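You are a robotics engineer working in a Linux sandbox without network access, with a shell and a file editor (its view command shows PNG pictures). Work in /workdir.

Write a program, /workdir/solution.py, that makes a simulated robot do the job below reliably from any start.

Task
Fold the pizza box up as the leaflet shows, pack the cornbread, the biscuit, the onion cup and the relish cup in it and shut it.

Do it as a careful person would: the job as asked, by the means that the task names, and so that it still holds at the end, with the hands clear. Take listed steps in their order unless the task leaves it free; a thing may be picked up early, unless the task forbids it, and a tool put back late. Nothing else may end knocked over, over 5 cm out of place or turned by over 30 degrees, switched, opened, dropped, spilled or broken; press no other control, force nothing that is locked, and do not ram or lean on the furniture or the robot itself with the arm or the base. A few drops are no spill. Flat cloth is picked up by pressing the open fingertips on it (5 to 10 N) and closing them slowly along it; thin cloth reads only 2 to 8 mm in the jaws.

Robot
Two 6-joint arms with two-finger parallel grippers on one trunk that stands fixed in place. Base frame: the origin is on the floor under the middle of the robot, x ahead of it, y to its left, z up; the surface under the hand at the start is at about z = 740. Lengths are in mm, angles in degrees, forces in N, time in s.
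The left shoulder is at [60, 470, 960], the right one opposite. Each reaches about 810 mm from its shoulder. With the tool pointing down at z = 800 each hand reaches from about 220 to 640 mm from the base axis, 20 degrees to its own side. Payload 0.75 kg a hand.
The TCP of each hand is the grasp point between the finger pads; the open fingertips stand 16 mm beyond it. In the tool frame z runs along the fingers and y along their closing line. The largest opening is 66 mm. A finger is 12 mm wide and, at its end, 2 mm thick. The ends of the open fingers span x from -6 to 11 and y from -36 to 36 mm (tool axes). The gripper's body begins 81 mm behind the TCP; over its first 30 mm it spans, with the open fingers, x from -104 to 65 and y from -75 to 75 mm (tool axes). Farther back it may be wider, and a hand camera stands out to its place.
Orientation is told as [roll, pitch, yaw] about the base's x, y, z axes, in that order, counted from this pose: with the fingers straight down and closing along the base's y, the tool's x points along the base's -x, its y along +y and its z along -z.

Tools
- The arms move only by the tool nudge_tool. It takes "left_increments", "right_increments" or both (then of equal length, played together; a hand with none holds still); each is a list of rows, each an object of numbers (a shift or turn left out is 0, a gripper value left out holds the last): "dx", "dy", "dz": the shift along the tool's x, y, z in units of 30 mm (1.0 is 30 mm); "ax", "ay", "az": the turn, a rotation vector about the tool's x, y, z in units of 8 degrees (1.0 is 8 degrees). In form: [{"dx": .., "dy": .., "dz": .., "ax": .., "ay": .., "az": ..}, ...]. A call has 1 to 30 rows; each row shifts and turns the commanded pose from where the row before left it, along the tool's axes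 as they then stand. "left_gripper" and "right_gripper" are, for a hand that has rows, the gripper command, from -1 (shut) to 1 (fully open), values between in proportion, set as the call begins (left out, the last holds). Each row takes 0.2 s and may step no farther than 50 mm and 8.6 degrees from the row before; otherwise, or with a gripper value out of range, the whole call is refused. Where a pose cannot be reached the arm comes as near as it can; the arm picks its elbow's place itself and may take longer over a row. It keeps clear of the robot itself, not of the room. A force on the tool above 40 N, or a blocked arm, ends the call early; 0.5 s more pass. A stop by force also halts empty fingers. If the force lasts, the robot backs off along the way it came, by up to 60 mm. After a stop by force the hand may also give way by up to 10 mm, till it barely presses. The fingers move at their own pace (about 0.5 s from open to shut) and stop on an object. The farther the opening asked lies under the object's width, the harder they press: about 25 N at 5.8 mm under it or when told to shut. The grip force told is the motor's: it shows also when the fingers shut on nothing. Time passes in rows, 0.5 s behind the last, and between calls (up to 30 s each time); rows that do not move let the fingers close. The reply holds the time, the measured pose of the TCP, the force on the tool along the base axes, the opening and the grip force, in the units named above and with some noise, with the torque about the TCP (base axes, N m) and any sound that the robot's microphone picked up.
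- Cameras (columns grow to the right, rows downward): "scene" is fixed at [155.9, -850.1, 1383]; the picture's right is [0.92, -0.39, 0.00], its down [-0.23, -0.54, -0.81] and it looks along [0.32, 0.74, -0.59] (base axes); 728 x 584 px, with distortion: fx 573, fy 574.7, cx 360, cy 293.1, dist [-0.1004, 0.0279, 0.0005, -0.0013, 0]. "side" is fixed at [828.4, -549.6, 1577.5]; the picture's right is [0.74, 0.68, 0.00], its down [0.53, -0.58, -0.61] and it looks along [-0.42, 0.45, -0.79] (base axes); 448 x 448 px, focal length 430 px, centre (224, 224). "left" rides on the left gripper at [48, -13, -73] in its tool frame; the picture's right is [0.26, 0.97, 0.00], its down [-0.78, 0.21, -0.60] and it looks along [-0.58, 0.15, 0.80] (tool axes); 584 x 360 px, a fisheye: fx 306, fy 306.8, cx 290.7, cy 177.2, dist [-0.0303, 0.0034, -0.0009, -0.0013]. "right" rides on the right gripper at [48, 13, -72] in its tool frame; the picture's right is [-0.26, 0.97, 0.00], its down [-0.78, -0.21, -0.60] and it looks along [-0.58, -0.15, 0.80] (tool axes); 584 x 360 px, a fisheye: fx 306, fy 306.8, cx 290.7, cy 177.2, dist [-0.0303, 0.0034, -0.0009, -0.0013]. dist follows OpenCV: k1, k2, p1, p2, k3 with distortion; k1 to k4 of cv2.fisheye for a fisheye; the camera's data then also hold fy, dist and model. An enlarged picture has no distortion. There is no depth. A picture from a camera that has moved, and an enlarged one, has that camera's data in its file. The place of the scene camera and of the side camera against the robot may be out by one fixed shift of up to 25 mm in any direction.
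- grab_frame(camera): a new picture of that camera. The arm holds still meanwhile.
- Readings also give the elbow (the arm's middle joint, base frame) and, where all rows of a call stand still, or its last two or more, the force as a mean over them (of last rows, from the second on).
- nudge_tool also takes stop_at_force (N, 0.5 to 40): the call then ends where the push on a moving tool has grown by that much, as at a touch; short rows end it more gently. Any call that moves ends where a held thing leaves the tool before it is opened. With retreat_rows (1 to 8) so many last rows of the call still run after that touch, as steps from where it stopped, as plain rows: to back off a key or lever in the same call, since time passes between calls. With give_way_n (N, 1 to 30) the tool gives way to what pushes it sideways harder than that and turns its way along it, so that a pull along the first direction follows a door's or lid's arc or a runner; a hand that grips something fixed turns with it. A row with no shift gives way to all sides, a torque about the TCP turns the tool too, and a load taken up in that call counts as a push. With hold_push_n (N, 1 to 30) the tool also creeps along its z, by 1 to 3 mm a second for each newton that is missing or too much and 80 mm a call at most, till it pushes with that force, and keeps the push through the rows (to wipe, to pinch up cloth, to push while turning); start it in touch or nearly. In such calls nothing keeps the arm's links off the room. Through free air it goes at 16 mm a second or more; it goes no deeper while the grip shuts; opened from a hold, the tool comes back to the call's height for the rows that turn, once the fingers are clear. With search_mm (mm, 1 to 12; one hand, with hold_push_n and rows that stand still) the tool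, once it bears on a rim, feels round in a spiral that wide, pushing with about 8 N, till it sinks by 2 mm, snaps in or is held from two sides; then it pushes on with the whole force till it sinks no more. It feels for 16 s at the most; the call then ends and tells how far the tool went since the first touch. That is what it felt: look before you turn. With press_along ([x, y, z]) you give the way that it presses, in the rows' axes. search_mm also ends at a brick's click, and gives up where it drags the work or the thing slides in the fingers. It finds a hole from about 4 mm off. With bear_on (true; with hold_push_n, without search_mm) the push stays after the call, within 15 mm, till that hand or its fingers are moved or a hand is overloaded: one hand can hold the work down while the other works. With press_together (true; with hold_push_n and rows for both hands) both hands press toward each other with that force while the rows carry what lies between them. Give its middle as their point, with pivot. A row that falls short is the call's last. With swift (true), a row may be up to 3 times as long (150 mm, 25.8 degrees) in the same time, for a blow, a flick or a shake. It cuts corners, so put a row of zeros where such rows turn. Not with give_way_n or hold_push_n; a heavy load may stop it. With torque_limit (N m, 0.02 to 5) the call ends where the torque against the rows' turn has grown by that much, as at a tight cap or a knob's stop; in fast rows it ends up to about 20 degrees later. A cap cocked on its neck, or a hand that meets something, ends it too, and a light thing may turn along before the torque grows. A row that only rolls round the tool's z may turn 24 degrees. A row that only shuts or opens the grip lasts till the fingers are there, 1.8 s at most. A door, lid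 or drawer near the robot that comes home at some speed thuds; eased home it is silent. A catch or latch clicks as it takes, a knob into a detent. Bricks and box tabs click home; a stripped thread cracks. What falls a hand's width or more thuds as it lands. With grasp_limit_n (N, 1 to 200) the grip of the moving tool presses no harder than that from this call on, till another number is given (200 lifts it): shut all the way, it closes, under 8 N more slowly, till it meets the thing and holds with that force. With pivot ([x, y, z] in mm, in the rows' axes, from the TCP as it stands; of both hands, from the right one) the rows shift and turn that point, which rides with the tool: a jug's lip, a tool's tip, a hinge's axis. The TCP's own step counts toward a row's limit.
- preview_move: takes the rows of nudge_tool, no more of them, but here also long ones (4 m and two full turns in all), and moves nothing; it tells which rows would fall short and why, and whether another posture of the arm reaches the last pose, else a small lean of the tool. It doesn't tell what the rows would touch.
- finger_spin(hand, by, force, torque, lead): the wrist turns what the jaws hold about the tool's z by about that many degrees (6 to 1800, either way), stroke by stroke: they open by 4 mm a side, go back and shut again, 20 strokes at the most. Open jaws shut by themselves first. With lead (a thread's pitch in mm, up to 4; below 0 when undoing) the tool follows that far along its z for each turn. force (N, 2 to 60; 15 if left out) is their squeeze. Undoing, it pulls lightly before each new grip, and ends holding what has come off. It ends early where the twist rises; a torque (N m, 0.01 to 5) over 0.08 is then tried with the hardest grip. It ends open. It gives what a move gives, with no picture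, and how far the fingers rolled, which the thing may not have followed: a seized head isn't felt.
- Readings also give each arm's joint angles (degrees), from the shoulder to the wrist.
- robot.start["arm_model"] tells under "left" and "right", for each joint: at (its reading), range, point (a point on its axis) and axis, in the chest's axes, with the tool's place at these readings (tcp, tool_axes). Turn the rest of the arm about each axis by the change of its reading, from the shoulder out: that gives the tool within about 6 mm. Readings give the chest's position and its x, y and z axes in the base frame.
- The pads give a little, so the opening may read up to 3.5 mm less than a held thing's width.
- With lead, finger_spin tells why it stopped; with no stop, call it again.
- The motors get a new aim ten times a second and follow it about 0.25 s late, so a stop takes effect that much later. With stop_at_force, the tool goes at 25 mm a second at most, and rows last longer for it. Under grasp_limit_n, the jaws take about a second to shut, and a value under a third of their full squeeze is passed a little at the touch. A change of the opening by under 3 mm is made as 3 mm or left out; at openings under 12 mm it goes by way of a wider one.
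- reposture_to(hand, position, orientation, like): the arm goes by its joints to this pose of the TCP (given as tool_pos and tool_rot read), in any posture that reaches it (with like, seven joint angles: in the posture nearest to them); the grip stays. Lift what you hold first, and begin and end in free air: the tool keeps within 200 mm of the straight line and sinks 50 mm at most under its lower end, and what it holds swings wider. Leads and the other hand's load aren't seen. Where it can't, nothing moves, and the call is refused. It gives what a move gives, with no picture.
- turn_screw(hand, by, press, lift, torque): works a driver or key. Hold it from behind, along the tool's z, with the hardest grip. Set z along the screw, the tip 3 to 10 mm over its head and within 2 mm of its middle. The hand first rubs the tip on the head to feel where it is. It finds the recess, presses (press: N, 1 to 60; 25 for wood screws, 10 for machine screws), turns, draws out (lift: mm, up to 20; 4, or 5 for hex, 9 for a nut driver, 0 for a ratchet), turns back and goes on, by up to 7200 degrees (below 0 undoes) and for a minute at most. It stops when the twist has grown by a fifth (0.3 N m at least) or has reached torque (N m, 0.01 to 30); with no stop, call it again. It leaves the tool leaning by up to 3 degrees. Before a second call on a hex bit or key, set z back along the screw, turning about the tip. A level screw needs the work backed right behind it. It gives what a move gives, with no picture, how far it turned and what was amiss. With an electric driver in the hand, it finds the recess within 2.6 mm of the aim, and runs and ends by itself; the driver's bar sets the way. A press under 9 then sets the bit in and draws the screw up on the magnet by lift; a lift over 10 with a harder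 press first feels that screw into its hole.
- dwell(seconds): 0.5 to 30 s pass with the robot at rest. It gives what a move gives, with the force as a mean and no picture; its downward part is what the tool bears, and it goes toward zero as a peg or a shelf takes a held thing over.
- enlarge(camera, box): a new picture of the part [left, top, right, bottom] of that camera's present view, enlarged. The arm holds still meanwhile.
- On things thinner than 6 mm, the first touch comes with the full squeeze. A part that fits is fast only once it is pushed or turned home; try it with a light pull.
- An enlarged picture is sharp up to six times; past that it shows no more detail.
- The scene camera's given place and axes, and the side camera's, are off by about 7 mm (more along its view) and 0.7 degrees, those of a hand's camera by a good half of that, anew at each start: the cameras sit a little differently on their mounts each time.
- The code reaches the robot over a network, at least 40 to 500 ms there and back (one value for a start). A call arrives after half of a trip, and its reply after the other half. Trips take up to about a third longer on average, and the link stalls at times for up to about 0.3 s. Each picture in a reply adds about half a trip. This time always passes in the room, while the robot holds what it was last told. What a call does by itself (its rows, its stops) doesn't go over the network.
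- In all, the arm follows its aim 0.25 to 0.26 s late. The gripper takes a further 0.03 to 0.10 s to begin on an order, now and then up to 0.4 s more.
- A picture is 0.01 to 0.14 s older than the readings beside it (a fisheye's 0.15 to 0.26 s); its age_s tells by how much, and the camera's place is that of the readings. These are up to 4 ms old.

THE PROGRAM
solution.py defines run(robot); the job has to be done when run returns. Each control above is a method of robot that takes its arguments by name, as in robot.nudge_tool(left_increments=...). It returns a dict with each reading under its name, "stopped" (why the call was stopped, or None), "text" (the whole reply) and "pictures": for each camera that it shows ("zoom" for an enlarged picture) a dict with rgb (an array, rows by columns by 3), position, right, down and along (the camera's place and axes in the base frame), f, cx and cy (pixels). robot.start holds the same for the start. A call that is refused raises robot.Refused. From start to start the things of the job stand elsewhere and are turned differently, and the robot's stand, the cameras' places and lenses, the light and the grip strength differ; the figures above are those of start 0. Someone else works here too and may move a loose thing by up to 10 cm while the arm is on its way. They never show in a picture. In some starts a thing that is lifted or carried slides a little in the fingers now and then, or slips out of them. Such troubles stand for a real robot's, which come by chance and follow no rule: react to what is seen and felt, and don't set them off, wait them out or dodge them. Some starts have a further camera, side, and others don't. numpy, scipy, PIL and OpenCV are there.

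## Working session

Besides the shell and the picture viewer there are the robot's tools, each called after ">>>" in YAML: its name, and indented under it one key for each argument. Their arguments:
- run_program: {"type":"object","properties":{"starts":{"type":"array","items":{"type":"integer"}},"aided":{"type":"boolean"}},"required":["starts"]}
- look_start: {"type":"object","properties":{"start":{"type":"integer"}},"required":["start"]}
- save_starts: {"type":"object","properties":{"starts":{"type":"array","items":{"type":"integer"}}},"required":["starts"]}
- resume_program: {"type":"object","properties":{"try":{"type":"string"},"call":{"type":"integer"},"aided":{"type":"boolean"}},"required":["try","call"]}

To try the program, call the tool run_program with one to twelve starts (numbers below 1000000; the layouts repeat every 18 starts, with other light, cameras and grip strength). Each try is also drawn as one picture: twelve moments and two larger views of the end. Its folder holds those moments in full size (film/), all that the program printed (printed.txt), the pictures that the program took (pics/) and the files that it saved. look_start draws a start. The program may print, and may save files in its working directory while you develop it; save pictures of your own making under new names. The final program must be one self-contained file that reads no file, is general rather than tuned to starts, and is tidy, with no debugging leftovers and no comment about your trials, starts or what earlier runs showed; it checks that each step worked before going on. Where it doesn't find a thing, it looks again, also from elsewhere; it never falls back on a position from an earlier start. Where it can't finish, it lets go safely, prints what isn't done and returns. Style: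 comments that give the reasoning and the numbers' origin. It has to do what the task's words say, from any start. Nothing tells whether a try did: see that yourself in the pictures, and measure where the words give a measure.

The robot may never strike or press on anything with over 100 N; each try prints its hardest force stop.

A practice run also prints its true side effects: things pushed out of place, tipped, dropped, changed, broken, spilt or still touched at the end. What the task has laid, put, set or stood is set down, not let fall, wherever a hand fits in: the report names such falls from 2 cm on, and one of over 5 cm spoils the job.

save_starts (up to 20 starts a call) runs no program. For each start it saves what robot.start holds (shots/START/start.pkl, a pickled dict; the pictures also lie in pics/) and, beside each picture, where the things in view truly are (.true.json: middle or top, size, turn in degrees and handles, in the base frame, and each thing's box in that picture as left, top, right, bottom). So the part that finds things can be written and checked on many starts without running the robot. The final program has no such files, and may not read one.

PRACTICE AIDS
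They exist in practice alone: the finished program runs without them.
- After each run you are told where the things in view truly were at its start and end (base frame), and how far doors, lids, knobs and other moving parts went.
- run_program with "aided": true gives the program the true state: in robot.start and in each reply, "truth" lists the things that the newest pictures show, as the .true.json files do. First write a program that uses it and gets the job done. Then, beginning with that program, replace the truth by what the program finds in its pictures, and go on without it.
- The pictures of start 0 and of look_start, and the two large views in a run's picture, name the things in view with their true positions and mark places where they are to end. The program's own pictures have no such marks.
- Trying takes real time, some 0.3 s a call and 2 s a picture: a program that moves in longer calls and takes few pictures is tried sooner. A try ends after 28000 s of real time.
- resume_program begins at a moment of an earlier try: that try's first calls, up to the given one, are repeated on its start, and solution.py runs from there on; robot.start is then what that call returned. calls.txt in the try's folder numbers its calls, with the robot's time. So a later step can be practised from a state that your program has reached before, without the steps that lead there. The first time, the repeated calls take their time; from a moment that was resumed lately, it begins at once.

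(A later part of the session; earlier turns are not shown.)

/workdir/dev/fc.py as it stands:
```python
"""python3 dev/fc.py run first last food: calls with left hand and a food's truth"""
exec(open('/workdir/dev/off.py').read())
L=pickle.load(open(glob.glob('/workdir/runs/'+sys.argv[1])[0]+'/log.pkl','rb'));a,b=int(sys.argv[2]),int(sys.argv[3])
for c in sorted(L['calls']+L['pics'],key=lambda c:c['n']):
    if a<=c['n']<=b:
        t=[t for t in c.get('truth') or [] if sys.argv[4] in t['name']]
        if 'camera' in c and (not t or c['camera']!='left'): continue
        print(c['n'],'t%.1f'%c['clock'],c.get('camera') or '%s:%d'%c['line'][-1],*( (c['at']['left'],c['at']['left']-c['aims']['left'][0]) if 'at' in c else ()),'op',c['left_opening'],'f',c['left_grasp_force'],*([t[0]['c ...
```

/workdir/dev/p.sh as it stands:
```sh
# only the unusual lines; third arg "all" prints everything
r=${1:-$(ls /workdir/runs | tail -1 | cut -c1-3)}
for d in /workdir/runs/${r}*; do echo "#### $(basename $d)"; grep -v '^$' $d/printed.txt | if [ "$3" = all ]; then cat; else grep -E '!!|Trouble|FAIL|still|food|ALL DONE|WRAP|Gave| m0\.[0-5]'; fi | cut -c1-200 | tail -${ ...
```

>>> run_program:
  starts: [18,22,23,24,29,30,31,32,34,35]
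  aided: true

```text
start 18: the program ran to its end; ended at 1408 s after 746 calls; force stops 0; side effects: none; picture: runs/064_start18/film.png
truly, at the start (base frame, mm): pizza box middle [452.0, -150.0, 753.0], turned -179.0 degrees; cornbread middle [334.0, 158.0, 770.0], turned -68.0 degrees; pizza box inside top [452.0, -152.0, 755.0], turned -179.0 degrees; biscuit middle [406.0, 170.0, 769.0], turned 103.0 degrees; onion cup middle [490.0, 164.0, 766.0], turned 91.0 degrees; relish cup middle [569.0, 165.0, 766.0], turned 91.0 degrees; sheet pan middle [435.0, 220.0, 757.0], turned 126.0 degrees; pizza box right side middle [334.0, -151.0, 753.0], turned to 0.0 degrees (shut 90.0, open 0.0); pizza box inner wall middle [450.0, 33.0, 753.0], turned to 0.0 degrees (shut 90.0, open 0.0); pizza box right front ear middle [333.0, -29.0, 753.0], turned to -0.0 degrees (shut 90.0, open 0.0); pizza box wall top middle [451.0, 3.0, 753.0], turned to -0.0 degrees (shut 90.0, open 0.0); black packing board middle [452.0, -172.0, 746.0], turned -89.0 degrees; pizza box front wall middle [451.0, -27.0, 753.0], turned to -0.0 degrees (shut 90.0, open 0.0); pizza box right back ear middle [336.0, -274.0, 753.0], turned to 0.0 degrees (shut 90.0, open 0.0); pizza box back wall middle [454.0, -273.0, 753.0], turned to -0.0 degrees (shut 90.0, open 0.0); pizza box left side middle [570.0, -149.0, 753.0], turned to 0.0 degrees (shut 90.0, open 0.0)
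truly, at the end (base frame, mm): pizza box wall top middle [380.0, 34.0, 806.0], turned to 93.9 degrees (shut 90.0, open 0.0); sheet pan middle [433.0, 222.0, 757.0], turned 126.0 degrees; pizza box front wall middle [380.0, 37.0, 780.0], turned to 89.5 degrees (shut 90.0, open 0.0); pizza box inner wall middle [380.0, 30.0, 780.0], turned to 85.4 degrees (shut 90.0, open 0.0); pizza box lid flap middle [380.0, 26.0, 783.0], turned to 86.9 degrees (shut 90.0, open 0.0); pizza box lid middle [379.0, -67.0, 806.0], turned to 92.8 degrees (shut 90.0, open 0.0); pizza box right lid wing middle [293.0, -63.0, 785.0], turned to 92.5 degrees (shut 90.0, open 0.0); pizza box right side middle [288.0, -59.0, 780.0], turned to 89.8 degrees (shut 90.0, open 0.0); pizza box left side middle [471.0, -60.0, 780.0], turned to 89.8 degrees (shut 90.0, open 0.0); pizza box back wall middle [379.0, -157.0, 780.0], turned to 87.7 degrees (shut 90.0, open 0.0); black packing board middle [452.0, -171.0, 746.0], turned -89.0 degrees
truly, parts that move: pizza box right side turns from 90 (shut) to 0 (open) degrees: 0 at the start, 0 to 138.2 on the way, 89.8 at the end; pizza box inner wall turns from 90 (shut) to 0 (open) degrees: 0 at the start, 0 to 109.5 on the way, 85.4 at the end; pizza box right front ear turns from 90 (shut) to 0 (open) degrees: -0 at the start, -5.4 to 146 on the way, 89.6 at the end; pizza box wall top turns from 90 (shut) to 0 (open) degrees: -0 at the start, -0 to 95 on the way, 93.9 at the end; pizza box front wall turns from 90 (shut) to 0 (open) degrees: -0 at the start, -7.8 to 90.5 on the way, 89.5 at the end; pizza box right back ear turns from 90 (shut) to 0 (open) degrees: 0 at the start, -5.5 to 151.1 on the way, 89.4 at the end; pizza box back wall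 turns from 90 (shut) to 0 (open) degrees: -0 at the start, -0 to 89.9 on the way, 87.7 at the end; pizza box left side turns from 90 (shut) to 0 (open) degrees: 0 at the start, 0 to 138.7 on the way, 89.8 at the end

start 22: the program ran to its end; ended at 1367 s after 799 calls; force stops 0; side effects: none; picture: runs/064_start22/film.png
truly, at the start (base frame, mm): pizza box middle [494.0, -171.0, 753.0], turned -179.0 degrees; cornbread middle [351.0, 140.0, 776.0], turned -86.0 degrees; pizza box inside top [494.0, -173.0, 755.0], turned -179.0 degrees; biscuit middle [431.0, 141.0, 769.0], turned 91.0 degrees; onion cup middle [530.0, 143.0, 766.0], turned 91.0 degrees; relish cup middle [609.0, 144.0, 766.0], turned 91.0 degrees; pizza box right front ear middle [374.0, -51.0, 753.0], turned to -0.0 degrees (shut 90.0, open 0.0); sheet pan middle [493.0, 218.0, 757.0], turned -46.0 degrees; pizza box inner wall middle [491.0, 11.0, 753.0], turned to 0.0 degrees (shut 90.0, open 0.0); pizza box wall top middle [492.0, -18.0, 753.0], turned to 0.0 degrees (shut 90.0, open 0.0); pizza box front wall middle [492.0, -48.0, 753.0], turned to -0.0 degrees (shut 90.0, open 0.0); pizza box right side middle [376.0, -173.0, 753.0], turned to -0.0 degrees (shut 90.0, open 0.0); pizza box right back ear middle [378.0, -296.0, 753.0], turned to 0.0 degrees (shut 90.0, open 0.0); pizza box left front ear middle [610.0, -47.0, 753.0], turned to -0.0 degrees (shut 90.0, open 0.0); black packing board middle [494.0, -193.0, 746.0], turned -89.0 degrees; pizza box back wall middle [496.0, -294.0, 753.0], turned to 0.0 degrees (shut 90.0, open 0.0)
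truly, at the end (base frame, mm): pizza box wall top middle [383.0, 30.0, 806.0], turned to 94.6 degrees (shut 90.0, open 0.0); pizza box front wall middle [383.0, 34.0, 780.0], turned to 89.5 degrees (shut 90.0, open 0.0); pizza box inner wall middle [383.0, 26.0, 780.0], turned to 84.6 degrees (shut 90.0, open 0.0); sheet pan middle [493.0, 219.0, 757.0], turned -46.0 degrees; pizza box lid middle [383.0, -70.0, 804.0], turned to 94.0 degrees (shut 90.0, open 0.0); pizza box right lid wing middle [298.0, -67.0, 783.0], turned to 95.1 degrees (shut 90.0, open 0.0); pizza box right side middle [292.0, -63.0, 780.0], turned to 89.8 degrees (shut 90.0, open 0.0); pizza box left side middle [475.0, -63.0, 780.0], turned to 89.8 degrees (shut 90.0, open 0.0); pizza box back wall middle [383.0, -161.0, 780.0], turned to 87.7 degrees (shut 90.0, open 0.0); black packing board middle [494.0, -192.0, 746.0], turned -89.0 degrees
truly, parts that move: pizza box right front ear turns from 90 (shut) to 0 (open) degrees: -0 at the start, -4.7 to 145.7 on the way, 89.6 at the end; pizza box inner wall turns from 90 (shut) to 0 (open) degrees: 0 at the start, 0 to 109.4 on the way, 84.6 at the end; pizza box wall top turns from 90 (shut) to 0 (open) degrees: 0 at the start, -0.3 to 95 on the way, 94.6 at the end; pizza box front wall turns from 90 (shut) to 0 (open) degrees: -0 at the start, -5.8 to 90.4 on the way, 89.5 at the end; pizza box right side turns from 90 (shut) to 0 (open) degrees: -0 at the start, -0.3 to 137.9 on the way, 89.8 at the end; pizza box right back ear turns from 90 (shut) to 0 (open) degrees: 0 at the start, -4.9 to 149.9 on the way, 88.5 at the end; pizza box left front ear turns from 90 (shut) to 0 (open) degrees: -0 at the start, -5.7 to 145.3 on the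 way, 89.6 at the end; pizza box back wall turns from 90 (shut) to 0 (open) degrees: 0 at the start, -0.2 to 89.6 on the way, 87.7 at the end

start 23: the program ran to its end; ended at 1313 s after 749 calls; force stops 0; side effects: none; picture: runs/064_start23/film.png
truly, at the start (base frame, mm): pizza box middle [495.0, -56.0, 753.0], turned -180.0 degrees; cornbread middle [379.0, 256.0, 773.0], turned -86.0 degrees; pizza box inside top [495.0, -58.0, 755.0], turned -180.0 degrees; biscuit middle [455.0, 257.0, 769.0], turned 90.0 degrees; onion cup middle [534.0, 258.0, 770.0], turned 90.0 degrees; relish cup middle [609.0, 284.0, 770.0], turned 74.0 degrees; pizza box right side middle [377.0, -57.0, 753.0], turned to 0.0 degrees (shut 90.0, open 0.0); pizza box right front ear middle [376.0, 66.0, 753.0], turned to -0.0 degrees (shut 90.0, open 0.0); pizza box right back ear middle [378.0, -179.0, 753.0], turned to 0.0 degrees (shut 90.0, open 0.0); black packing board middle [495.0, -78.0, 746.0], turned -90.0 degrees; pizza box front wall middle [494.0, 67.0, 753.0], turned to -0.0 degrees (shut 90.0, open 0.0); pizza box wall top middle [494.0, 97.0, 753.0], turned to -0.0 degrees (shut 90.0, open 0.0); pizza box inner wall middle [494.0, 126.0, 753.0], turned to 0.0 degrees (shut 90.0, open 0.0); pizza box back wall middle [496.0, -179.0, 753.0], turned to -0.0 degrees (shut 90.0, open 0.0); sheet pan middle [514.0, 286.0, 757.0], turned 94.0 degrees; pizza box left side middle [613.0, -55.0, 753.0], turned to 0.0 degrees (shut 90.0, open 0.0)
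truly, at the end (base frame, mm): pizza box wall top middle [390.0, 37.0, 806.0], turned to 94.8 degrees (shut 90.0, open 0.0); pizza box front wall middle [390.0, 40.0, 780.0], turned to 89.5 degrees (shut 90.0, open 0.0); pizza box inner wall middle [390.0, 33.0, 780.0], turned to 84.4 degrees (shut 90.0, open 0.0); sheet pan middle [513.0, 287.0, 757.0], turned 94.0 degrees; pizza box lid middle [388.0, -64.0, 803.0], turned to 94.3 degrees (shut 90.0, open 0.0); pizza box right side middle [297.0, -55.0, 780.0], turned to 89.8 degrees (shut 90.0, open 0.0); pizza box right lid wing middle [302.0, -60.0, 782.0], turned to 92.1 degrees (shut 90.0, open 0.0); pizza box left side middle [480.0, -58.0, 780.0], turned to 89.8 degrees (shut 90.0, open 0.0); pizza box left lid wing middle [475.0, -63.0, 782.0], turned to 90.6 degrees (shut 90.0, open 0.0); pizza box back wall middle [387.0, -155.0, 780.0], turned to 87.7 degrees (shut 90.0, open 0.0); black packing board middle [495.0, -77.0, 746.0], turned -90.0 degrees
truly, parts that move: pizza box right side turns from 90 (shut) to 0 (open) degrees: 0 at the start, -0.8 to 137.5 on the way, 89.8 at the end; pizza box right front ear turns from 90 (shut) to 0 (open) degrees: -0 at the start, -4.3 to 146.2 on the way, 89.6 at the end; pizza box right back ear turns from 90 (shut) to 0 (open) degrees: 0 at the start, -4.4 to 150.2 on the way, 89.5 at the end; pizza box front wall turns from 90 (shut) to 0 (open) degrees: -0 at the start, -8 to 90.4 on the way, 89.5 at the end; pizza box wall top turns from 90 (shut) to 0 (open) degrees: -0 at the start, -0 to 95 on the way, 94.8 at the end; pizza box inner wall turns from 90 (shut) to 0 (open) degrees: 0 at the start, 0 to 108.7 on the way, 84.4 at the end; pizza box back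 wall turns from 90 (shut) to 0 (open) degrees: -0 at the start, -0 to 90.5 on the way, 87.7 at the end; pizza box left side turns from 90 (shut) to 0 (open) degrees: 0 at the start, 0 to 138.8 on the way, 89.8 at the end

start 24: the program ran to its end; ended at 1299 s after 757 calls; force stops 0; side effects: none; picture: runs/064_start24/film.png
truly, at the start (base frame, mm): pizza box middle [449.0, -159.0, 753.0], turned 179.0 degrees; cornbread middle [333.0, 150.0, 774.0], turned -89.0 degrees; pizza box inside top [449.0, -161.0, 755.0], turned 179.0 degrees; biscuit middle [415.0, 157.0, 774.0], turned 89.0 degrees; onion cup middle [497.0, 184.0, 770.0], turned 92.0 degrees; relish cup middle [572.0, 153.0, 770.0], turned 89.0 degrees; sheet pan middle [462.0, 196.0, 757.0], turned 81.0 degrees; pizza box inner wall middle [451.0, 24.0, 753.0], turned to 0.0 degrees (shut 90.0, open 0.0); pizza box right front ear middle [332.0, -35.0, 753.0], turned to -0.0 degrees (shut 90.0, open 0.0); pizza box right side middle [330.0, -157.0, 753.0], turned to -0.0 degrees (shut 90.0, open 0.0); pizza box wall top middle [450.0, -6.0, 753.0], turned to 0.0 degrees (shut 90.0, open 0.0); pizza box front wall middle [450.0, -36.0, 753.0], turned to -0.0 degrees (shut 90.0, open 0.0); pizza box right back ear middle [329.0, -280.0, 753.0], turned to 0.0 degrees (shut 90.0, open 0.0); black packing board middle [448.0, -181.0, 746.0], turned -91.0 degrees; pizza box back wall middle [447.0, -282.0, 753.0], turned to 0.0 degrees (shut 90.0, open 0.0); pizza box left front ear middle [568.0, -38.0, 753.0], turned to -0.0 degrees (shut 90.0, open 0.0)
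truly, at the end (base frame, mm): pizza box middle [375.0, -56.0, 753.0], turned 180.0 degrees; pizza box wall top middle [375.0, 37.0, 806.0], turned to 94.8 degrees (shut 90.0, open 0.0); pizza box front wall middle [375.0, 41.0, 780.0], turned to 89.5 degrees (shut 90.0, open 0.0); sheet pan middle [462.0, 197.0, 757.0], turned 81.0 degrees; pizza box lid flap middle [375.0, 29.0, 785.0], turned to 87.5 degrees (shut 90.0, open 0.0); pizza box inner wall middle [375.0, 34.0, 780.0], turned to 84.4 degrees (shut 90.0, open 0.0); pizza box right front ear middle [312.0, 37.0, 780.0], turned to 89.6 degrees (shut 90.0, open 0.0); pizza box lid middle [375.0, -63.0, 807.0], turned to 92.2 degrees (shut 90.0, open 0.0); pizza box right side middle [283.0, -56.0, 780.0], turned to 89.8 degrees (shut 90.0, open 0.0); pizza box left lid wing middle [459.0, -60.0, 786.0], turned to 97.3 degrees (shut 90.0, open 0.0); pizza box left side middle [466.0, -56.0, 780.0], turned to 89.8 degrees (shut 90.0, open 0.0); pizza box back wall middle [375.0, -154.0, 780.0], turned to 87.6 degrees (shut 90.0, open 0.0); black packing board middle [448.0, -180.0, 746.0], turned -91.0 degrees
truly, parts that move: pizza box inner wall turns from 90 (shut) to 0 (open) degrees: 0 at the start, 0 to 109.5 on the way, 84.4 at the end; pizza box right front ear turns from 90 (shut) to 0 (open) degrees: -0 at the start, -3.9 to 145.5 on the way, 89.6 at the end; pizza box right side turns from 90 (shut) to 0 (open) degrees: -0 at the start, -0 to 137.3 on the way, 89.8 at the end; pizza box wall top turns from 90 (shut) to 0 (open) degrees: 0 at the start, -0.1 to 95 on the way, 94.8 at the end; pizza box front wall turns from 90 (shut) to 0 (open) degrees: -0 at the start, -7 to 90.4 on the way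, 89.5 at the end; pizza box right back ear turns from 90 (shut) to 0 (open) degrees: 0 at the start, -4.1 to 150.9 on the way, 89.5 at the end; pizza box back wall turns from 90 (shut) to 0 (open) degrees: 0 at the start, 0 to 87.6 on the way, 87.6 at the end; pizza box left front ear turns from 90 (shut) to 0 (open) degrees: -0 at the start, -6 to 145.4 on the way, 89.6 at the end

start 29: the program ran to its end; ended at 1280 s after 747 calls; force stops 0; side effects: none; picture: runs/064_start29/film.png
truly, at the start (base frame, mm): pizza box middle [494.0, -31.0, 753.0], turned 179.0 degrees; cornbread middle [381.0, 284.0, 770.0], turned -88.0 degrees; pizza box inside top [494.0, -33.0, 755.0], turned 179.0 degrees; biscuit middle [461.0, 283.0, 769.0], turned 89.0 degrees; onion cup middle [540.0, 281.0, 770.0], turned 89.0 degrees; relish cup middle [619.0, 280.0, 770.0], turned 89.0 degrees; sheet pan middle [499.0, 282.0, 757.0], turned -91.0 degrees; pizza box inner wall middle [497.0, 151.0, 753.0], turned to 0.0 degrees (shut 90.0, open 0.0); pizza box wall top middle [496.0, 122.0, 753.0], turned to -0.0 degrees (shut 90.0, open 0.0); pizza box right front ear middle [378.0, 93.0, 753.0], turned to -0.0 degrees (shut 90.0, open 0.0); pizza box front wall middle [496.0, 92.0, 753.0], turned to -0.0 degrees (shut 90.0, open 0.0); pizza box right side middle [376.0, -29.0, 753.0], turned to 0.0 degrees (shut 90.0, open 0.0); pizza box right back ear middle [374.0, -152.0, 753.0], turned to 0.0 degrees (shut 90.0, open 0.0); pizza box left front ear middle [614.0, 89.0, 753.0], turned to -0.0 degrees (shut 90.0, open 0.0); black packing board middle [493.0, -53.0, 746.0], turned -91.0 degrees; pizza box back wall middle [492.0, -155.0, 753.0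], turned to -0.0 degrees (shut 90.0, open 0.0)
truly, at the end (base frame, mm): pizza box middle [383.0, -52.0, 753.0], turned -179.0 degrees; pizza box wall top middle [382.0, 41.0, 806.0], turned to 94.8 degrees (shut 90.0, open 0.0); pizza box front wall middle [382.0, 45.0, 780.0], turned to 89.5 degrees (shut 90.0, open 0.0); pizza box inner wall middle [382.0, 37.0, 780.0], turned to 84.4 degrees (shut 90.0, open 0.0); pizza box lid flap middle [382.0, 33.0, 781.0], turned to 86.3 degrees (shut 90.0, open 0.0); sheet pan middle [498.0, 282.0, 757.0], turned -91.0 degrees; pizza box lid middle [383.0, -59.0, 805.0], turned to 93.5 degrees (shut 90.0, open 0.0); pizza box right lid wing middle [297.0, -57.0, 784.0], turned to 93.0 degrees (shut 90.0, open 0.0); pizza box right side middle [292.0, -53.0, 780.0], turned to 89.8 degrees (shut 90.0, open 0.0); pizza box left lid wing middle [469.0, -55.0, 784.0], turned to 92.5 degrees (shut 90.0, open 0.0); pizza box left side middle [475.0, -51.0, 780.0], turned to 89.8 degrees (shut 90.0, open 0.0); pizza box back wall middle [384.0, -150.0, 780.0], turned to 87.7 degrees (shut 90.0, open 0.0); black packing board middle [493.0, -53.0, 746.0], turned -91.0 degrees
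truly, parts that move: pizza box inner wall turns from 90 (shut) to 0 (open) degrees: 0 at the start, 0 to 109.4 on the way, 84.4 at the end; pizza box wall top turns from 90 (shut) to 0 (open) degrees: -0 at the start, -0.3 to 94.9 on the way, 94.8 at the end; pizza box right front ear turns from 90 (shut) to 0 (open) degrees: -0 at the start, -4.2 to 147 on the way, 89.6 at the end; pizza box front wall turns from 90 (shut) to 0 (open) degrees: -0 at the start, -6.5 to 90.4 on the way, 89.5 at the end; pizza box right side turns from 90 (shut) to 0 (open) degrees: 0 at the start, -0.1 to 137.5 on the way, 89.8 at the end; pizza box right back ear turns from 90 (shut) to 0 (open) degrees: 0 at the start, -4.4 to 150.4 on the way, 88.8 at the end; pizza box left front ear turns from 90 (shut) to 0 (open) degrees: -0 at the start, -5.7 to 146.7 on the way, 89.6 at the end; pizza box back wall turns from 90 (shut) to 0 (open) degrees: -0 at the start, -0 to 87.7 on the way, 87.7 at the end

start 30: the program ran to its end; ended at 1302 s after 752 calls; force stops 0; side effects: none; picture: runs/064_start30/film.png
truly, at the start (base frame, mm): pizza box middle [408.0, -102.0, 754.0], turned 180.0 degrees; cornbread middle [305.0, 183.0, 774.0], turned -78.0 degrees; pizza box inside top [408.0, -104.0, 755.0], turned 180.0 degrees; biscuit middle [379.0, 199.0, 769.0], turned 102.0 degrees; onion cup middle [452.0, 222.0, 773.0], turned 101.0 degrees; relish cup middle [528.0, 209.0, 766.0], turned 89.0 degrees; pizza box right side middle [289.0, -102.0, 754.0], turned to -0.0 degrees (shut 90.0, open 0.0); black packing board middle [408.0, -124.0, 746.0], turned -90.0 degrees; pizza box right front ear middle [290.0, 21.0, 754.0], turned to -0.0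 degrees (shut 90.0, open 0.0); pizza box front wall middle [408.0, 21.0, 754.0], turned to -0.0 degrees (shut 90.0, open 0.0); sheet pan middle [434.0, 251.0, 757.0], turned -65.0 degrees; pizza box right back ear middle [289.0, -224.0, 753.0], turned to 0.0 degrees (shut 90.0, open 0.0); pizza box back wall middle [407.0, -225.0, 753.0], turned to 0.0 degrees (shut 90.0, open 0.0); pizza box wall top middle [408.0, 51.0, 754.0], turned to 0.0 degrees (shut 90.0, open 0.0); pizza box inner wall middle [408.0, 81.0, 753.0], turned to 0.0 degrees (shut 90.0, open 0.0); pizza box left side middle [526.0, -102.0, 754.0], turned to -0.0 degrees (shut 90.0, open 0.0)
truly, at the end (base frame, mm): pizza box wall top middle [378.0, 36.0, 806.0], turned to 93.8 degrees (shut 90.0, open 0.0); pizza box front wall middle [378.0, 40.0, 780.0], turned to 89.5 degrees (shut 90.0, open 0.0); sheet pan middle [433.0, 252.0, 757.0], turned -65.0 degrees; pizza box inner wall middle [378.0, 33.0, 780.0], turned to 85.4 degrees (shut 90.0, open 0.0); pizza box lid flap middle [378.0, 28.0, 780.0], turned to 86.3 degrees (shut 90.0, open 0.0); pizza box lid middle [380.0, -64.0, 805.0], turned to 93.5 degrees (shut 90.0, open 0.0); pizza box right lid wing middle [294.0, -63.0, 784.0], turned to 92.8 degrees (shut 90.0, open 0.0); pizza box right side middle [288.0, -59.0, 780.0], turned to 89.8 degrees (shut 90.0, open 0.0); pizza box left side middle [471.0, -55.0, 780.0], turned to 89.8 degrees (shut 90.0, open 0.0); pizza box back wall middle [381.0, -155.0, 780.0], turned to 87.7 degrees (shut 90.0, open 0.0); black packing board middle [407.0, -123.0, 746.0], turned -90.0 degrees
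truly, parts that move: pizza box right side turns from 90 (shut) to 0 (open) degrees: -0 at the start, -0 to 137.9 on the way, 89.8 at the end; pizza box right front ear turns from 90 (shut) to 0 (open) degrees: -0 at the start, -4.8 to 145.8 on the way, 89.6 at the end; pizza box front wall turns from 90 (shut) to 0 (open) degrees: -0 at the start, -7.3 to 90.5 on the way, 89.5 at the end; pizza box right back ear turns from 90 (shut) to 0 (open) degrees: 0 at the start, -4.9 to 151.4 on the way, 89.5 at the end; pizza box back wall turns from 90 (shut) to 0 (open) degrees: 0 at the start, 0 to 87.7 on the way, 87.7 at the end; pizza box wall top turns from 90 (shut) to 0 (open) degrees: 0 at the start, -0.2 to 95.1 on the way, 93.8 at the end; pizza box inner wall turns from 90 (shut) to 0 (open) degrees: 0 at the start, 0 to 109.7 on the way, 85.4 at the end; pizza box left side turns from 90 (shut) to 0 (open) degrees: -0 at the start, -0 to 138.7 on the way, 89.8 at the end

start 31: the program ran to its end; ended at 1278 s after 743 calls; force stops 0; side effects: none; picture: runs/064_start31/film.png
truly, at the start (base frame, mm): pizza box middle [444.0, -143.0, 754.0], turned -180.0 degrees; cornbread middle [326.0, 169.0, 770.0], turned -87.0 degrees; pizza box inside top [444.0, -145.0, 755.0], turned -180.0 degrees; biscuit middle [405.0, 174.0, 769.0], turned 89.0 degrees; onion cup middle [482.0, 194.0, 770.0], turned 78.0 degrees; relish cup middle [533.0, 170.0, 774.0], turned 80.0 degrees; pizza box right side middle [326.0, -144.0, 754.0], turned to 0.0 degrees (shut 90.0, open 0.0); pizza box right front ear middle [326.0, -21.0, 754.0], turned to -0.0 degrees (shut 90.0, open 0.0); pizza box front wall middle [444.0, -20.0, 754.0],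 turned to -0.0 degrees (shut 90.0, open 0.0); black packing board middle [444.0, -165.0, 746.0], turned -90.0 degrees; pizza box wall top middle [444.0, 10.0, 754.0], turned to 0.0 degrees (shut 90.0, open 0.0); pizza box inner wall middle [443.0, 39.0, 753.0], turned to 0.0 degrees (shut 90.0, open 0.0); pizza box right back ear middle [326.0, -266.0, 753.0], turned to 0.0 degrees (shut 90.0, open 0.0); pizza box back wall middle [444.0, -267.0, 753.0], turned to 0.0 degrees (shut 90.0, open 0.0); pizza box left side middle [562.0, -143.0, 754.0], turned to -0.0 degrees (shut 90.0, open 0.0); sheet pan middle [422.0, 199.0, 757.0], turned -84.0 degrees
truly, at the end (base frame, mm): pizza box wall top middle [375.0, 40.0, 806.0], turned to 93.8 degrees (shut 90.0, open 0.0); sheet pan middle [421.0, 200.0, 757.0], turned -84.0 degrees; pizza box front wall middle [375.0, 44.0, 780.0], turned to 89.5 degrees (shut 90.0, open 0.0); pizza box inner wall middle [375.0, 36.0, 780.0], turned to 85.4 degrees (shut 90.0, open 0.0); pizza box lid flap middle [375.0, 32.0, 783.0], turned to 87.0 degrees (shut 90.0, open 0.0); pizza box lid middle [376.0, -60.0, 806.0], turned to 92.8 degrees (shut 90.0, open 0.0); pizza box right side middle [284.0, -54.0, 780.0], turned to 89.8 degrees (shut 90.0, open 0.0); pizza box left lid wing middle [461.0, -56.0, 785.0], turned to 96.5 degrees (shut 90.0, open 0.0); pizza box left side middle [467.0, -53.0, 780.0], turned to 89.8 degrees (shut 90.0, open 0.0); pizza box back wall middle [377.0, -151.0, 780.0], turned to 87.7 degrees (shut 90.0, open 0.0); black packing board middle [443.0, -165.0, 746.0], turned -90.0 degrees
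truly, parts that move: pizza box right side turns from 90 (shut) to 0 (open) degrees: 0 at the start, 0 to 137.1 on the way, 89.8 at the end; pizza box right front ear turns from 90 (shut) to 0 (open) degrees: -0 at the start, -3.7 to 145.4 on the way, 89.6 at the end; pizza box front wall turns from 90 (shut) to 0 (open) degrees: -0 at the start, -7.9 to 90.5 on the way, 89.5 at the end; pizza box wall top turns from 90 (shut) to 0 (open) degrees: 0 at the start, -0.3 to 95 on the way, 93.8 at the end; pizza box inner wall turns from 90 (shut) to 0 (open) degrees: 0 at the start, 0 to 109.3 on the way, 85.4 at the end; pizza box right back ear turns from 90 (shut) to 0 (open) degrees: 0 at the start, -4 to 150 on the way, 89.5 at the end; pizza box back wall turns from 90 (shut) to 0 (open) degrees: 0 at the start, 0 to 87.7 on the way, 87.7 at the end; pizza box left side turns from 90 (shut) to 0 (open) degrees: -0 at the start, -0 to 137.8 on the way, 89.8 at the end

start 32: the program ran to its end; ended at 1526 s after 848 calls; force stops 0; side effects: none; picture: runs/064_start32/film.png
truly, at the start (base frame, mm): pizza box middle [441.0, -165.0, 753.0], turned 179.0 degrees; cornbread middle [328.0, 150.0, 766.0], turned -88.0 degrees; pizza box inside top [441.0, -167.0, 755.0], turned 179.0 degrees; biscuit middle [408.0, 149.0, 765.0], turned 89.0 degrees; onion cup middle [488.0, 168.0, 770.0], turned 89.0 degrees; relish cup middle [565.0, 165.0, 770.0], turned 89.0 degrees; pizza box right side middle [323.0, -163.0, 753.0], turned to 0.0 degrees (shut 90.0, open 0.0); pizza box inner wall middle [444.0, 18.0, 753.0], turned to 0.0 degrees (shut 90.0, open 0.0); sheet pan middle [460.0, 214.0, 757.0], turned 50.0 degrees; pizza box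 right front ear middle [325.0, -41.0, 753.0], turned to -0.0 degrees (shut 90.0, open 0.0); pizza box wall top middle [443.0, -12.0, 753.0], turned to -0.0 degrees (shut 90.0, open 0.0); pizza box front wall middle [443.0, -42.0, 753.0], turned to -0.0 degrees (shut 90.0, open 0.0); black packing board middle [440.0, -187.0, 746.0], turned -91.0 degrees; pizza box right back ear middle [321.0, -286.0, 753.0], turned to 0.0 degrees (shut 90.0, open 0.0); pizza box back wall middle [439.0, -288.0, 753.0], turned to -0.0 degrees (shut 90.0, open 0.0); pizza box left side middle [559.0, -167.0, 753.0], turned to 0.0 degrees (shut 90.0, open 0.0)
truly, at the end (base frame, mm): pizza box wall top middle [380.0, 41.0, 806.0], turned to 94.2 degrees (shut 90.0, open 0.0); pizza box front wall middle [380.0, 44.0, 780.0], turned to 89.5 degrees (shut 90.0, open 0.0); sheet pan middle [460.0, 215.0, 757.0], turned 50.0 degrees; pizza box inner wall middle [380.0, 37.0, 780.0], turned to 85.0 degrees (shut 90.0, open 0.0); pizza box lid flap middle [380.0, 32.0, 780.0], turned to 86.1 degrees (shut 90.0, open 0.0); pizza box lid middle [380.0, -60.0, 804.0], turned to 93.7 degrees (shut 90.0, open 0.0); pizza box right side middle [289.0, -54.0, 780.0], turned to 89.8 degrees (shut 90.0, open 0.0); pizza box left lid wing middle [466.0, -56.0, 783.0], turned to 94.7 degrees (shut 90.0, open 0.0); pizza box left side middle [472.0, -52.0, 780.0], turned to 89.8 degrees (shut 90.0, open 0.0); pizza box back wall middle [381.0, -150.0, 780.0], turned to 87.7 degrees (shut 90.0, open 0.0); black packing board middle [440.0, -186.0, 746.0], turned -91.0 degrees
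truly, parts that move: pizza box right side turns from 90 (shut) to 0 (open) degrees: 0 at the start, 0 to 138.5 on the way, 89.8 at the end; pizza box inner wall turns from 90 (shut) to 0 (open) degrees: 0 at the start, 0 to 108.9 on the way, 85 at the end; pizza box right front ear turns from 90 (shut) to 0 (open) degrees: -0 at the start, -5.7 to 146.7 on the way, 89.6 at the end; pizza box wall top turns from 90 (shut) to 0 (open) degrees: -0 at the start, -0.3 to 95.1 on the way, 94.2 at the end; pizza box front wall turns from 90 (shut) to 0 (open) degrees: -0 at the start, -7.7 to 90.4 on the way, 89.5 at the end; pizza box right back ear turns from 90 (shut) to 0 (open) degrees: 0 at the start, -5.9 to 150.4 on the way, 89.5 at the end; pizza box back wall turns from 90 (shut) to 0 (open) degrees: -0 at the start, -0 to 90.3 on the way, 87.7 at the end; pizza box left side turns from 90 (shut) to 0 (open) degrees: 0 at the start, 0 to 138.5 on the way, 89.8 at the end

start 34: the program ran to its end; ended at 1276 s after 769 calls; force stops 0; side effects: none; picture: runs/064_start34/film.png
truly, at the start (base frame, mm): pizza box middle [447.0, -47.0, 753.0], turned -179.0 degrees; cornbread middle [324.0, 264.0, 766.0], turned -86.0 degrees; pizza box inside top [447.0, -49.0, 755.0], turned -179.0 degrees; biscuit middle [404.0, 266.0, 765.0], turned 91.0 degrees; onion cup middle [485.0, 271.0, 775.0], turned 92.0 degrees; relish cup middle [562.0, 268.0, 770.0], turned 91.0 degrees; pizza box right side middle [329.0, -49.0, 753.0], turned to -0.0 degrees (shut 90.0, open 0.0); pizza box right back ear middle [330.0, -171.0, 753.0], turned to 0.0 degrees (shut 90.0, open 0.0); pizza box right front ear middle [327.0, 74.0, 753.0], turned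 to 0.0 degrees (shut 90.0, open 0.0); sheet pan middle [483.0, 325.0, 757.0], turned -119.0 degrees; black packing board middle [447.0, -69.0, 746.0], turned -89.0 degrees; pizza box back wall middle [448.0, -170.0, 753.0], turned to -0.0 degrees (shut 90.0, open 0.0); pizza box front wall middle [445.0, 76.0, 753.0], turned to 0.0 degrees (shut 90.0, open 0.0); pizza box inner wall middle [444.0, 135.0, 753.0], turned to 0.0 degrees (shut 90.0, open 0.0); pizza box wall top middle [444.0, 106.0, 753.0], turned to 0.0 degrees (shut 90.0, open 0.0); pizza box right lid wing middle [342.0, -294.0, 753.0], turned to 0.0 degrees (shut 90.0, open 0.0)
truly, at the end (base frame, mm): pizza box wall top middle [378.0, 38.0, 806.0], turned to 93.8 degrees (shut 90.0, open 0.0); pizza box front wall middle [378.0, 42.0, 780.0], turned to 89.5 degrees (shut 90.0, open 0.0); pizza box inner wall middle [378.0, 34.0, 780.0], turned to 85.4 degrees (shut 90.0, open 0.0); pizza box lid flap middle [378.0, 30.0, 780.0], turned to 86.1 degrees (shut 90.0, open 0.0); sheet pan middle [483.0, 325.0, 757.0], turned -119.0 degrees; pizza box lid middle [380.0, -62.0, 804.0], turned to 93.7 degrees (shut 90.0, open 0.0); pizza box right lid wing middle [294.0, -61.0, 783.0], turned to 91.8 degrees (shut 90.0, open 0.0); pizza box right side middle [288.0, -57.0, 780.0], turned to 89.8 degrees (shut 90.0, open 0.0); pizza box left lid wing middle [465.0, -58.0, 783.0], turned to 95.9 degrees (shut 90.0, open 0.0); pizza box left side middle [471.0, -54.0, 780.0], turned to 89.8 degrees (shut 90.0, open 0.0); black packing board middle [447.0, -69.0, 746.0], turned -89.0 degrees; pizza box back wall middle [381.0, -153.0, 780.0], turned to 87.7 degrees (shut 90.0, open 0.0)
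truly, parts that move: pizza box right side turns from 90 (shut) to 0 (open) degrees: -0 at the start, -0 to 137.2 on the way, 89.8 at the end; pizza box right back ear turns from 90 (shut) to 0 (open) degrees: 0 at the start, -4.1 to 151.4 on the way, 89.4 at the end; pizza box right front ear turns from 90 (shut) to 0 (open) degrees: 0 at the start, -3.9 to 145.4 on the way, 89.6 at the end; pizza box back wall turns from 90 (shut) to 0 (open) degrees: -0 at the start, -0 to 87.7 on the way, 87.7 at the end; pizza box front wall turns from 90 (shut) to 0 (open) degrees: 0 at the start, -6.8 to 90.5 on the way, 89.5 at the end; pizza box inner wall turns from 90 (shut) to 0 (open) degrees: 0 at the start, 0 to 109 on the way, 85.4 at the end; pizza box wall top turns from 90 (shut) to 0 (open) degrees: 0 at the start, -0.2 to 95 on the way, 93.8 at the end; pizza box right lid wing turns from 90 (shut) to 0 (open) degrees: 0 at the start, 0 to 156.4 on the way, 91.8 at the end

start 35: the program ran to its end; ended at 1358 s after 796 calls; force stops 0; side effects: none; picture: runs/064_start35/film.png
truly, at the start (base frame, mm): pizza box middle [439.0, -195.0, 753.0], turned -180.0 degrees; cornbread middle [319.0, 116.0, 766.0], turned -88.0 degrees; pizza box inside top [439.0, -197.0, 755.0], turned -180.0 degrees; biscuit middle [399.0, 137.0, 775.0], turned 90.0 degrees; onion cup middle [483.0, 163.0, 770.0], turned 83.0 degrees; relish cup middle [550.0, 136.0, 773.0], turned 84.0 degrees; pizza box right front ear middle [321.0, -73.0, 753.0], turned to -0.0 degrees (shut 90.0, open 0.0); pizza box right side middle [321.0, -196.0, 753.0], turned to 0.0 degrees (shut 90.0, open 0.0); pizza box front wall middle [439.0, -72.0, 753.0], turned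 to -0.0 degrees (shut 90.0, open 0.0); pizza box wall top middle [438.0, -42.0, 753.0], turned to 0.0 degrees (shut 90.0, open 0.0); black packing board middle [440.0, -217.0, 746.0], turned -90.0 degrees; pizza box inner wall middle [438.0, -13.0, 753.0], turned to 0.0 degrees (shut 90.0, open 0.0); sheet pan middle [418.0, 188.0, 757.0], turned 79.0 degrees; pizza box right back ear middle [322.0, -318.0, 753.0], turned to 0.0 degrees (shut 90.0, open 0.0); pizza box back wall middle [440.0, -318.0, 753.0], turned to 0.0 degrees (shut 90.0, open 0.0); pizza box left front ear middle [557.0, -72.0, 753.0], turned to -0.0 degrees (shut 90.0, open 0.0)
truly, at the end (base frame, mm): pizza box middle [381.0, -62.0, 753.0], turned -179.0 degrees; pizza box wall top middle [379.0, 32.0, 806.0], turned to 93.9 degrees (shut 90.0, open 0.0); sheet pan middle [417.0, 189.0, 757.0], turned 79.0 degrees; pizza box front wall middle [379.0, 35.0, 780.0], turned to 89.5 degrees (shut 90.0, open 0.0); pizza box inner wall middle [379.0, 28.0, 780.0], turned to 85.3 degrees (shut 90.0, open 0.0); pizza box lid flap middle [379.0, 24.0, 782.0], turned to 86.8 degrees (shut 90.0, open 0.0); pizza box lid middle [382.0, -69.0, 805.0], turned to 93.0 degrees (shut 90.0, open 0.0); pizza box right side middle [290.0, -64.0, 780.0], turned to 89.8 degrees (shut 90.0, open 0.0); pizza box left lid wing middle [466.0, -63.0, 785.0], turned to 96.5 degrees (shut 90.0, open 0.0); pizza box left side middle [473.0, -59.0, 780.0], turned to 89.8 degrees (shut 90.0, open 0.0); black packing board middle [439.0, -216.0, 746.0], turned -90.0 degrees; pizza box back wall middle [384.0, -159.0, 780.0], turned to 87.7 degrees (shut 90.0, open 0.0)
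truly, parts that move: pizza box right front ear turns from 90 (shut) to 0 (open) degrees: -0 at the start, -4.4 to 145.1 on the way, 89.6 at the end; pizza box right side turns from 90 (shut) to 0 (open) degrees: 0 at the start, 0 to 137.6 on the way, 89.8 at the end; pizza box front wall turns from 90 (shut) to 0 (open) degrees: -0 at the start, -5.2 to 90.4 on the way, 89.5 at the end; pizza box wall top turns from 90 (shut) to 0 (open) degrees: 0 at the start, -0.1 to 95.1 on the way, 93.9 at the end; pizza box inner wall turns from 90 (shut) to 0 (open) degrees: 0 at the start, 0 to 109.5 on the way, 85.3 at the end; pizza box right back ear turns from 90 (shut) to 0 (open) degrees: 0 at the start, -4.6 to 150.2 on the way, 88.8 at the end; pizza box back wall turns from 90 (shut) to 0 (open) degrees: 0 at the start, 0 to 90.1 on the way, 87.7 at the end; pizza box left front ear turns from 90 (shut) to 0 (open) degrees: -0 at the start, -5 to 145.3 on the way, 89.6 at the end
```

```bash
cd /workdir; mkdir -p keep; cp -r src keep/src_064; sh dev/p.sh 064 | grep -v "heard: click, click"
```

```text
#### 064_start18
== ALL DONE 746 real1876
#### 064_start22
== ALL DONE 799 real1913
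#### 064_start23
== ALL DONE 749 real1773
#### 064_start24
= pack biscuit   food 620 biscuit m0.34 err [ 4.9  0.4 -2.1] from [-47.5  44.4  -6.5]
== ALL DONE 757 real1837
#### 064_start29
= into its slots   !! 345 stopped in row 4 (left hand): the held thing left the tool; the commanded pose is now the measured one []
== ALL DONE 747 real1801
#### 064_start30
== ALL DONE 752 real1843
#### 064_start31
== ALL DONE 743 real1820
#### 064_start32
FAILED 844 StepFailed('could not shut the lid') [('do', 1787)]
#### 064_start34
== ALL DONE 769 real1825
#### 064_start35
= pack cornbread   !! 599 stopped in row 6 (left hand): the held thing left the tool; the commanded pose is now the measured one []
Trouble (pack the cornbread): the cornbread is not in the hand
= pack onion cup   !! 711 stopped in row 6 (left hand): the held thing left the tool; the commanded pose is now the measured one []
== ALL DONE 796 real1891
```

```bash
cd /workdir; sh dev/p.sh 064_start32 8 all; for s in 18 22 23 24 29 30 31 34 35; do sh dev/p.sh 064_start$s 3 all | sed -n 2p; done; python3 dev/fc.py 064_start35 592 603 corn;  python3 dev/fc.py 064_start35 705 716 onion
```

```text
#### 064_start32
= pack onion cup 688 m0.80 [379.6 -50.7  -0.3] [379.0, -52.0] 0.0 
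= ack relish cup 722 m0.81 [379.7 -50.9  -0.3] [379.0, -52.0] 0.0 
= shut lid 754 m0.80 [381.9 -53.6   0.4] [382.0, -53.0] 0.0 bw=89 l=92/93 lf=116/86 nw=42/93 fwg=115/95
785 m0.78 [381.4 -52.9   0.4] [381.0, -53.0] 0.0 bw=90/88 l=91/94 lf=93/86 nw=43 fwg=117/95
816 m0.79 [380.9 -52.2   0.4] [381.0, -53.0] 0.0 bw=89 l=93 lf=70/86 nw=42 fwg=113/95
844 m0.79 [380.2 -53.1   0.4] [] -180 bw=90/88 l=91/94 lf=67/86 nw=44 fwg=116/95
FAILED 844 StepFailed('could not shut the lid') [('do', 1787)]
{'nudge_tool': 1324, 'reposture_to': 1, 'dwell': 350, 'left': 55, 'right': 38, 'scene': 60, 'side': 33} cpu 120
= shut lid 746 m0.82 [379.1 -58.1  -0.2] [379.0, -60.0] 0.0 bw=87 l=94/93 lf=64/87 nw=117/92 fwg=60/96
= shut lid 799 m0.84 [387.9 -56.   -0. ] [383.0, -63.0] 0.0 bw=86/88 l=96/94 lf=64/86 nw=116/95 fwg=115/96
= shut lid 749 m0.78 [391.1 -49.1   0.1] [388.0, -57.0] -1.0 bw=88 l=94 lf=70/86 nw=66/92 fwg=115/91
= shut lid 757 m0.75 [376.9 -58.7  -0.2] [375.0, -56.0] 0.0 bw=92/88 l=87/92 lf=106/88 nw=115/95 fwg=114/97
= shut lid 747 m0.85 [388.7 -55.2   0. ] [383.0, -52.0] 1.0 bw=87 l=94 lf=68/86 nw=117/93 fwg=115/92
= shut lid 752 m0.85 [382.1 -58.1   0.5] [380.0, -57.0] 1.0 bw=88 l=94 lf=68/86 nw=118/93 fwg=109/95 fbe=82/90
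= shut lid 743 m0.85 [379.2 -57.6  -0.3] [376.0, -53.0] 0.0 bw=88 l=93 lf=65/87 nw=50/96 fwg=118/96
= shut lid 769 m0.84 [381.8 -55.8   0.5] [380.0, -55.0] 1.0 bw=87 l=94 lf=66/86 nw=113/92 fwg=115/96
= shut lid 796 m0.83 [381.8 -60.4   1.5] [381.0, -62.0] 1.0 bw=89 l=92 lf=71/87 nw=115/96 fwg=114/96
592 t1103.0 shift:323 [316.7 118.1 790.3] [-1.8  2.2 -4. ] op 66.0 f 0.1 [318.0, 117.0, 766.0] 0 
593 t1103.9 shift:323 [319.6 115.  793.3] [ 0.2  0.3 -2.6] op 66.0 f 0.0 [318.0, 117.0, 766.0] 0 
594 t1105.3 reach_for:1648 [317.9 115.2 765.7] [-1.5  0.5 -3.1] op 66.0 f 0.1 [318.0, 117.0, 766.0] 0 
595 t1106.1 shift:323 [316.8 117.3 766.3] [-2.7  2.  -4.4] op 66.0 f 0.1 [318.0, 117.0, 766.0] 0 
596 t1107.0 shift:323 [319.3 114.8 770. ] [-1.1  0.1 -2.2] op 66.0 f 0.1 [318.0, 117.0, 766.0] 0 
597 t1110.4 pack:1665 [320.3 114.  771.6] [-0.1 -0.6 -0.6] op 49.0 f 1.6 [321.0, 116.0, 766.0] 0 
598 t1111.5 pack:1671 [320.5 113.8 771.9] [ 0.1 -0.9 -0.3] op 49.0 f 2.2 [322.0, 116.0, 767.0] 0 
599 t1114.0 pack:1672 [320.5  87.4 843.8] [-24.9 184.5  -1.8] op 27.6 f 0.0 [321.0, 116.0, 766.0] 0 stopped in row 6 (le
600 t1115.1 pack:1672 [320.3  87.2 838.9] [-0.3  1.2 -0.2] op 9.3 f 0.0 [321.0, 116.0, 766.0] 0 
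601 t1116.8 pack:1683 [320.3  86.8 837.5] [-0.2  0.8 -1.5] op 58.3 f 0.1 [321.0, 116.0, 766.0] 0 
602 t1118.4 pack:1684 [320.1  86.6 887.6] [-0.5  0.6 -1.4] op 58.3 f 0.1 [321.0, 116.0, 766.0] 0 
603 t1119.3 stand_back:1010 [320.2  86.5 887.9] [-0.3  0.5 -1.1] op 58.3 f 0.0 [321.0, 116.0, 766.0] 0 
705 t1237.0 pack:1671 [478.9 169.7 772.5] [-2.5  2.5 -4.7] op 47.1 f 3.3 [481.0, 164.0, 770.0] 0 
706 t1240.4 pack:1672 [343.6 -28.4 836.2] [-2.   0.6 -1.9] op 47.1 f 3.4 [344.0, -35.0, 832.0] 0 
707 t1241.7 pack:1673 [343.4 -28.5 803.1] [-2.2  0.6 -2.1] op 47.1 f 4.1 [344.0, -35.0, 799.0] 0 
710 t1241.7 left op 47.1 f 4.1 [344.0, -34.0, 797.0] 0 
711 t1245.3 pack:1675 [344.7 -28.1 765.9] [-2.3  1.3 -4.5] op 44.6 f 3.4 [346.0, -35.0, 769.0] 0 stopped in row 6 (le
712 t1246.4 pack:1675 [344.7 -28.  760.9] [-0. -0. -0.] op 44.6 f 3.4 [346.0, -35.0, 769.0] 0 
713 t1247.3 pack:1675 [345.7 -28.8 768.9] [-1.3  0.6 -1.4] op 44.6 f 3.6 [347.0, -36.0, 772.0] 0 
714 t1248.4 pack:1676 [345.9 -28.9 769.2] [-1.1  0.5 -1.1] op 44.6 f 3.2 [347.0, -36.0, 772.0] 0 
715 t1250.2 pack:1683 [346.9 -28.7 769.7] [-0.   0.7 -0.6] op 56.7 f 0.0 [347.0, -36.0, 769.0] 0 
716 t1251.9 pack:1684 [346.8 -27.2 816.6] [-0.2  2.2 -3.8] op 56.7 f 0.1 [347.0, -36.0, 769.0] 0 
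```

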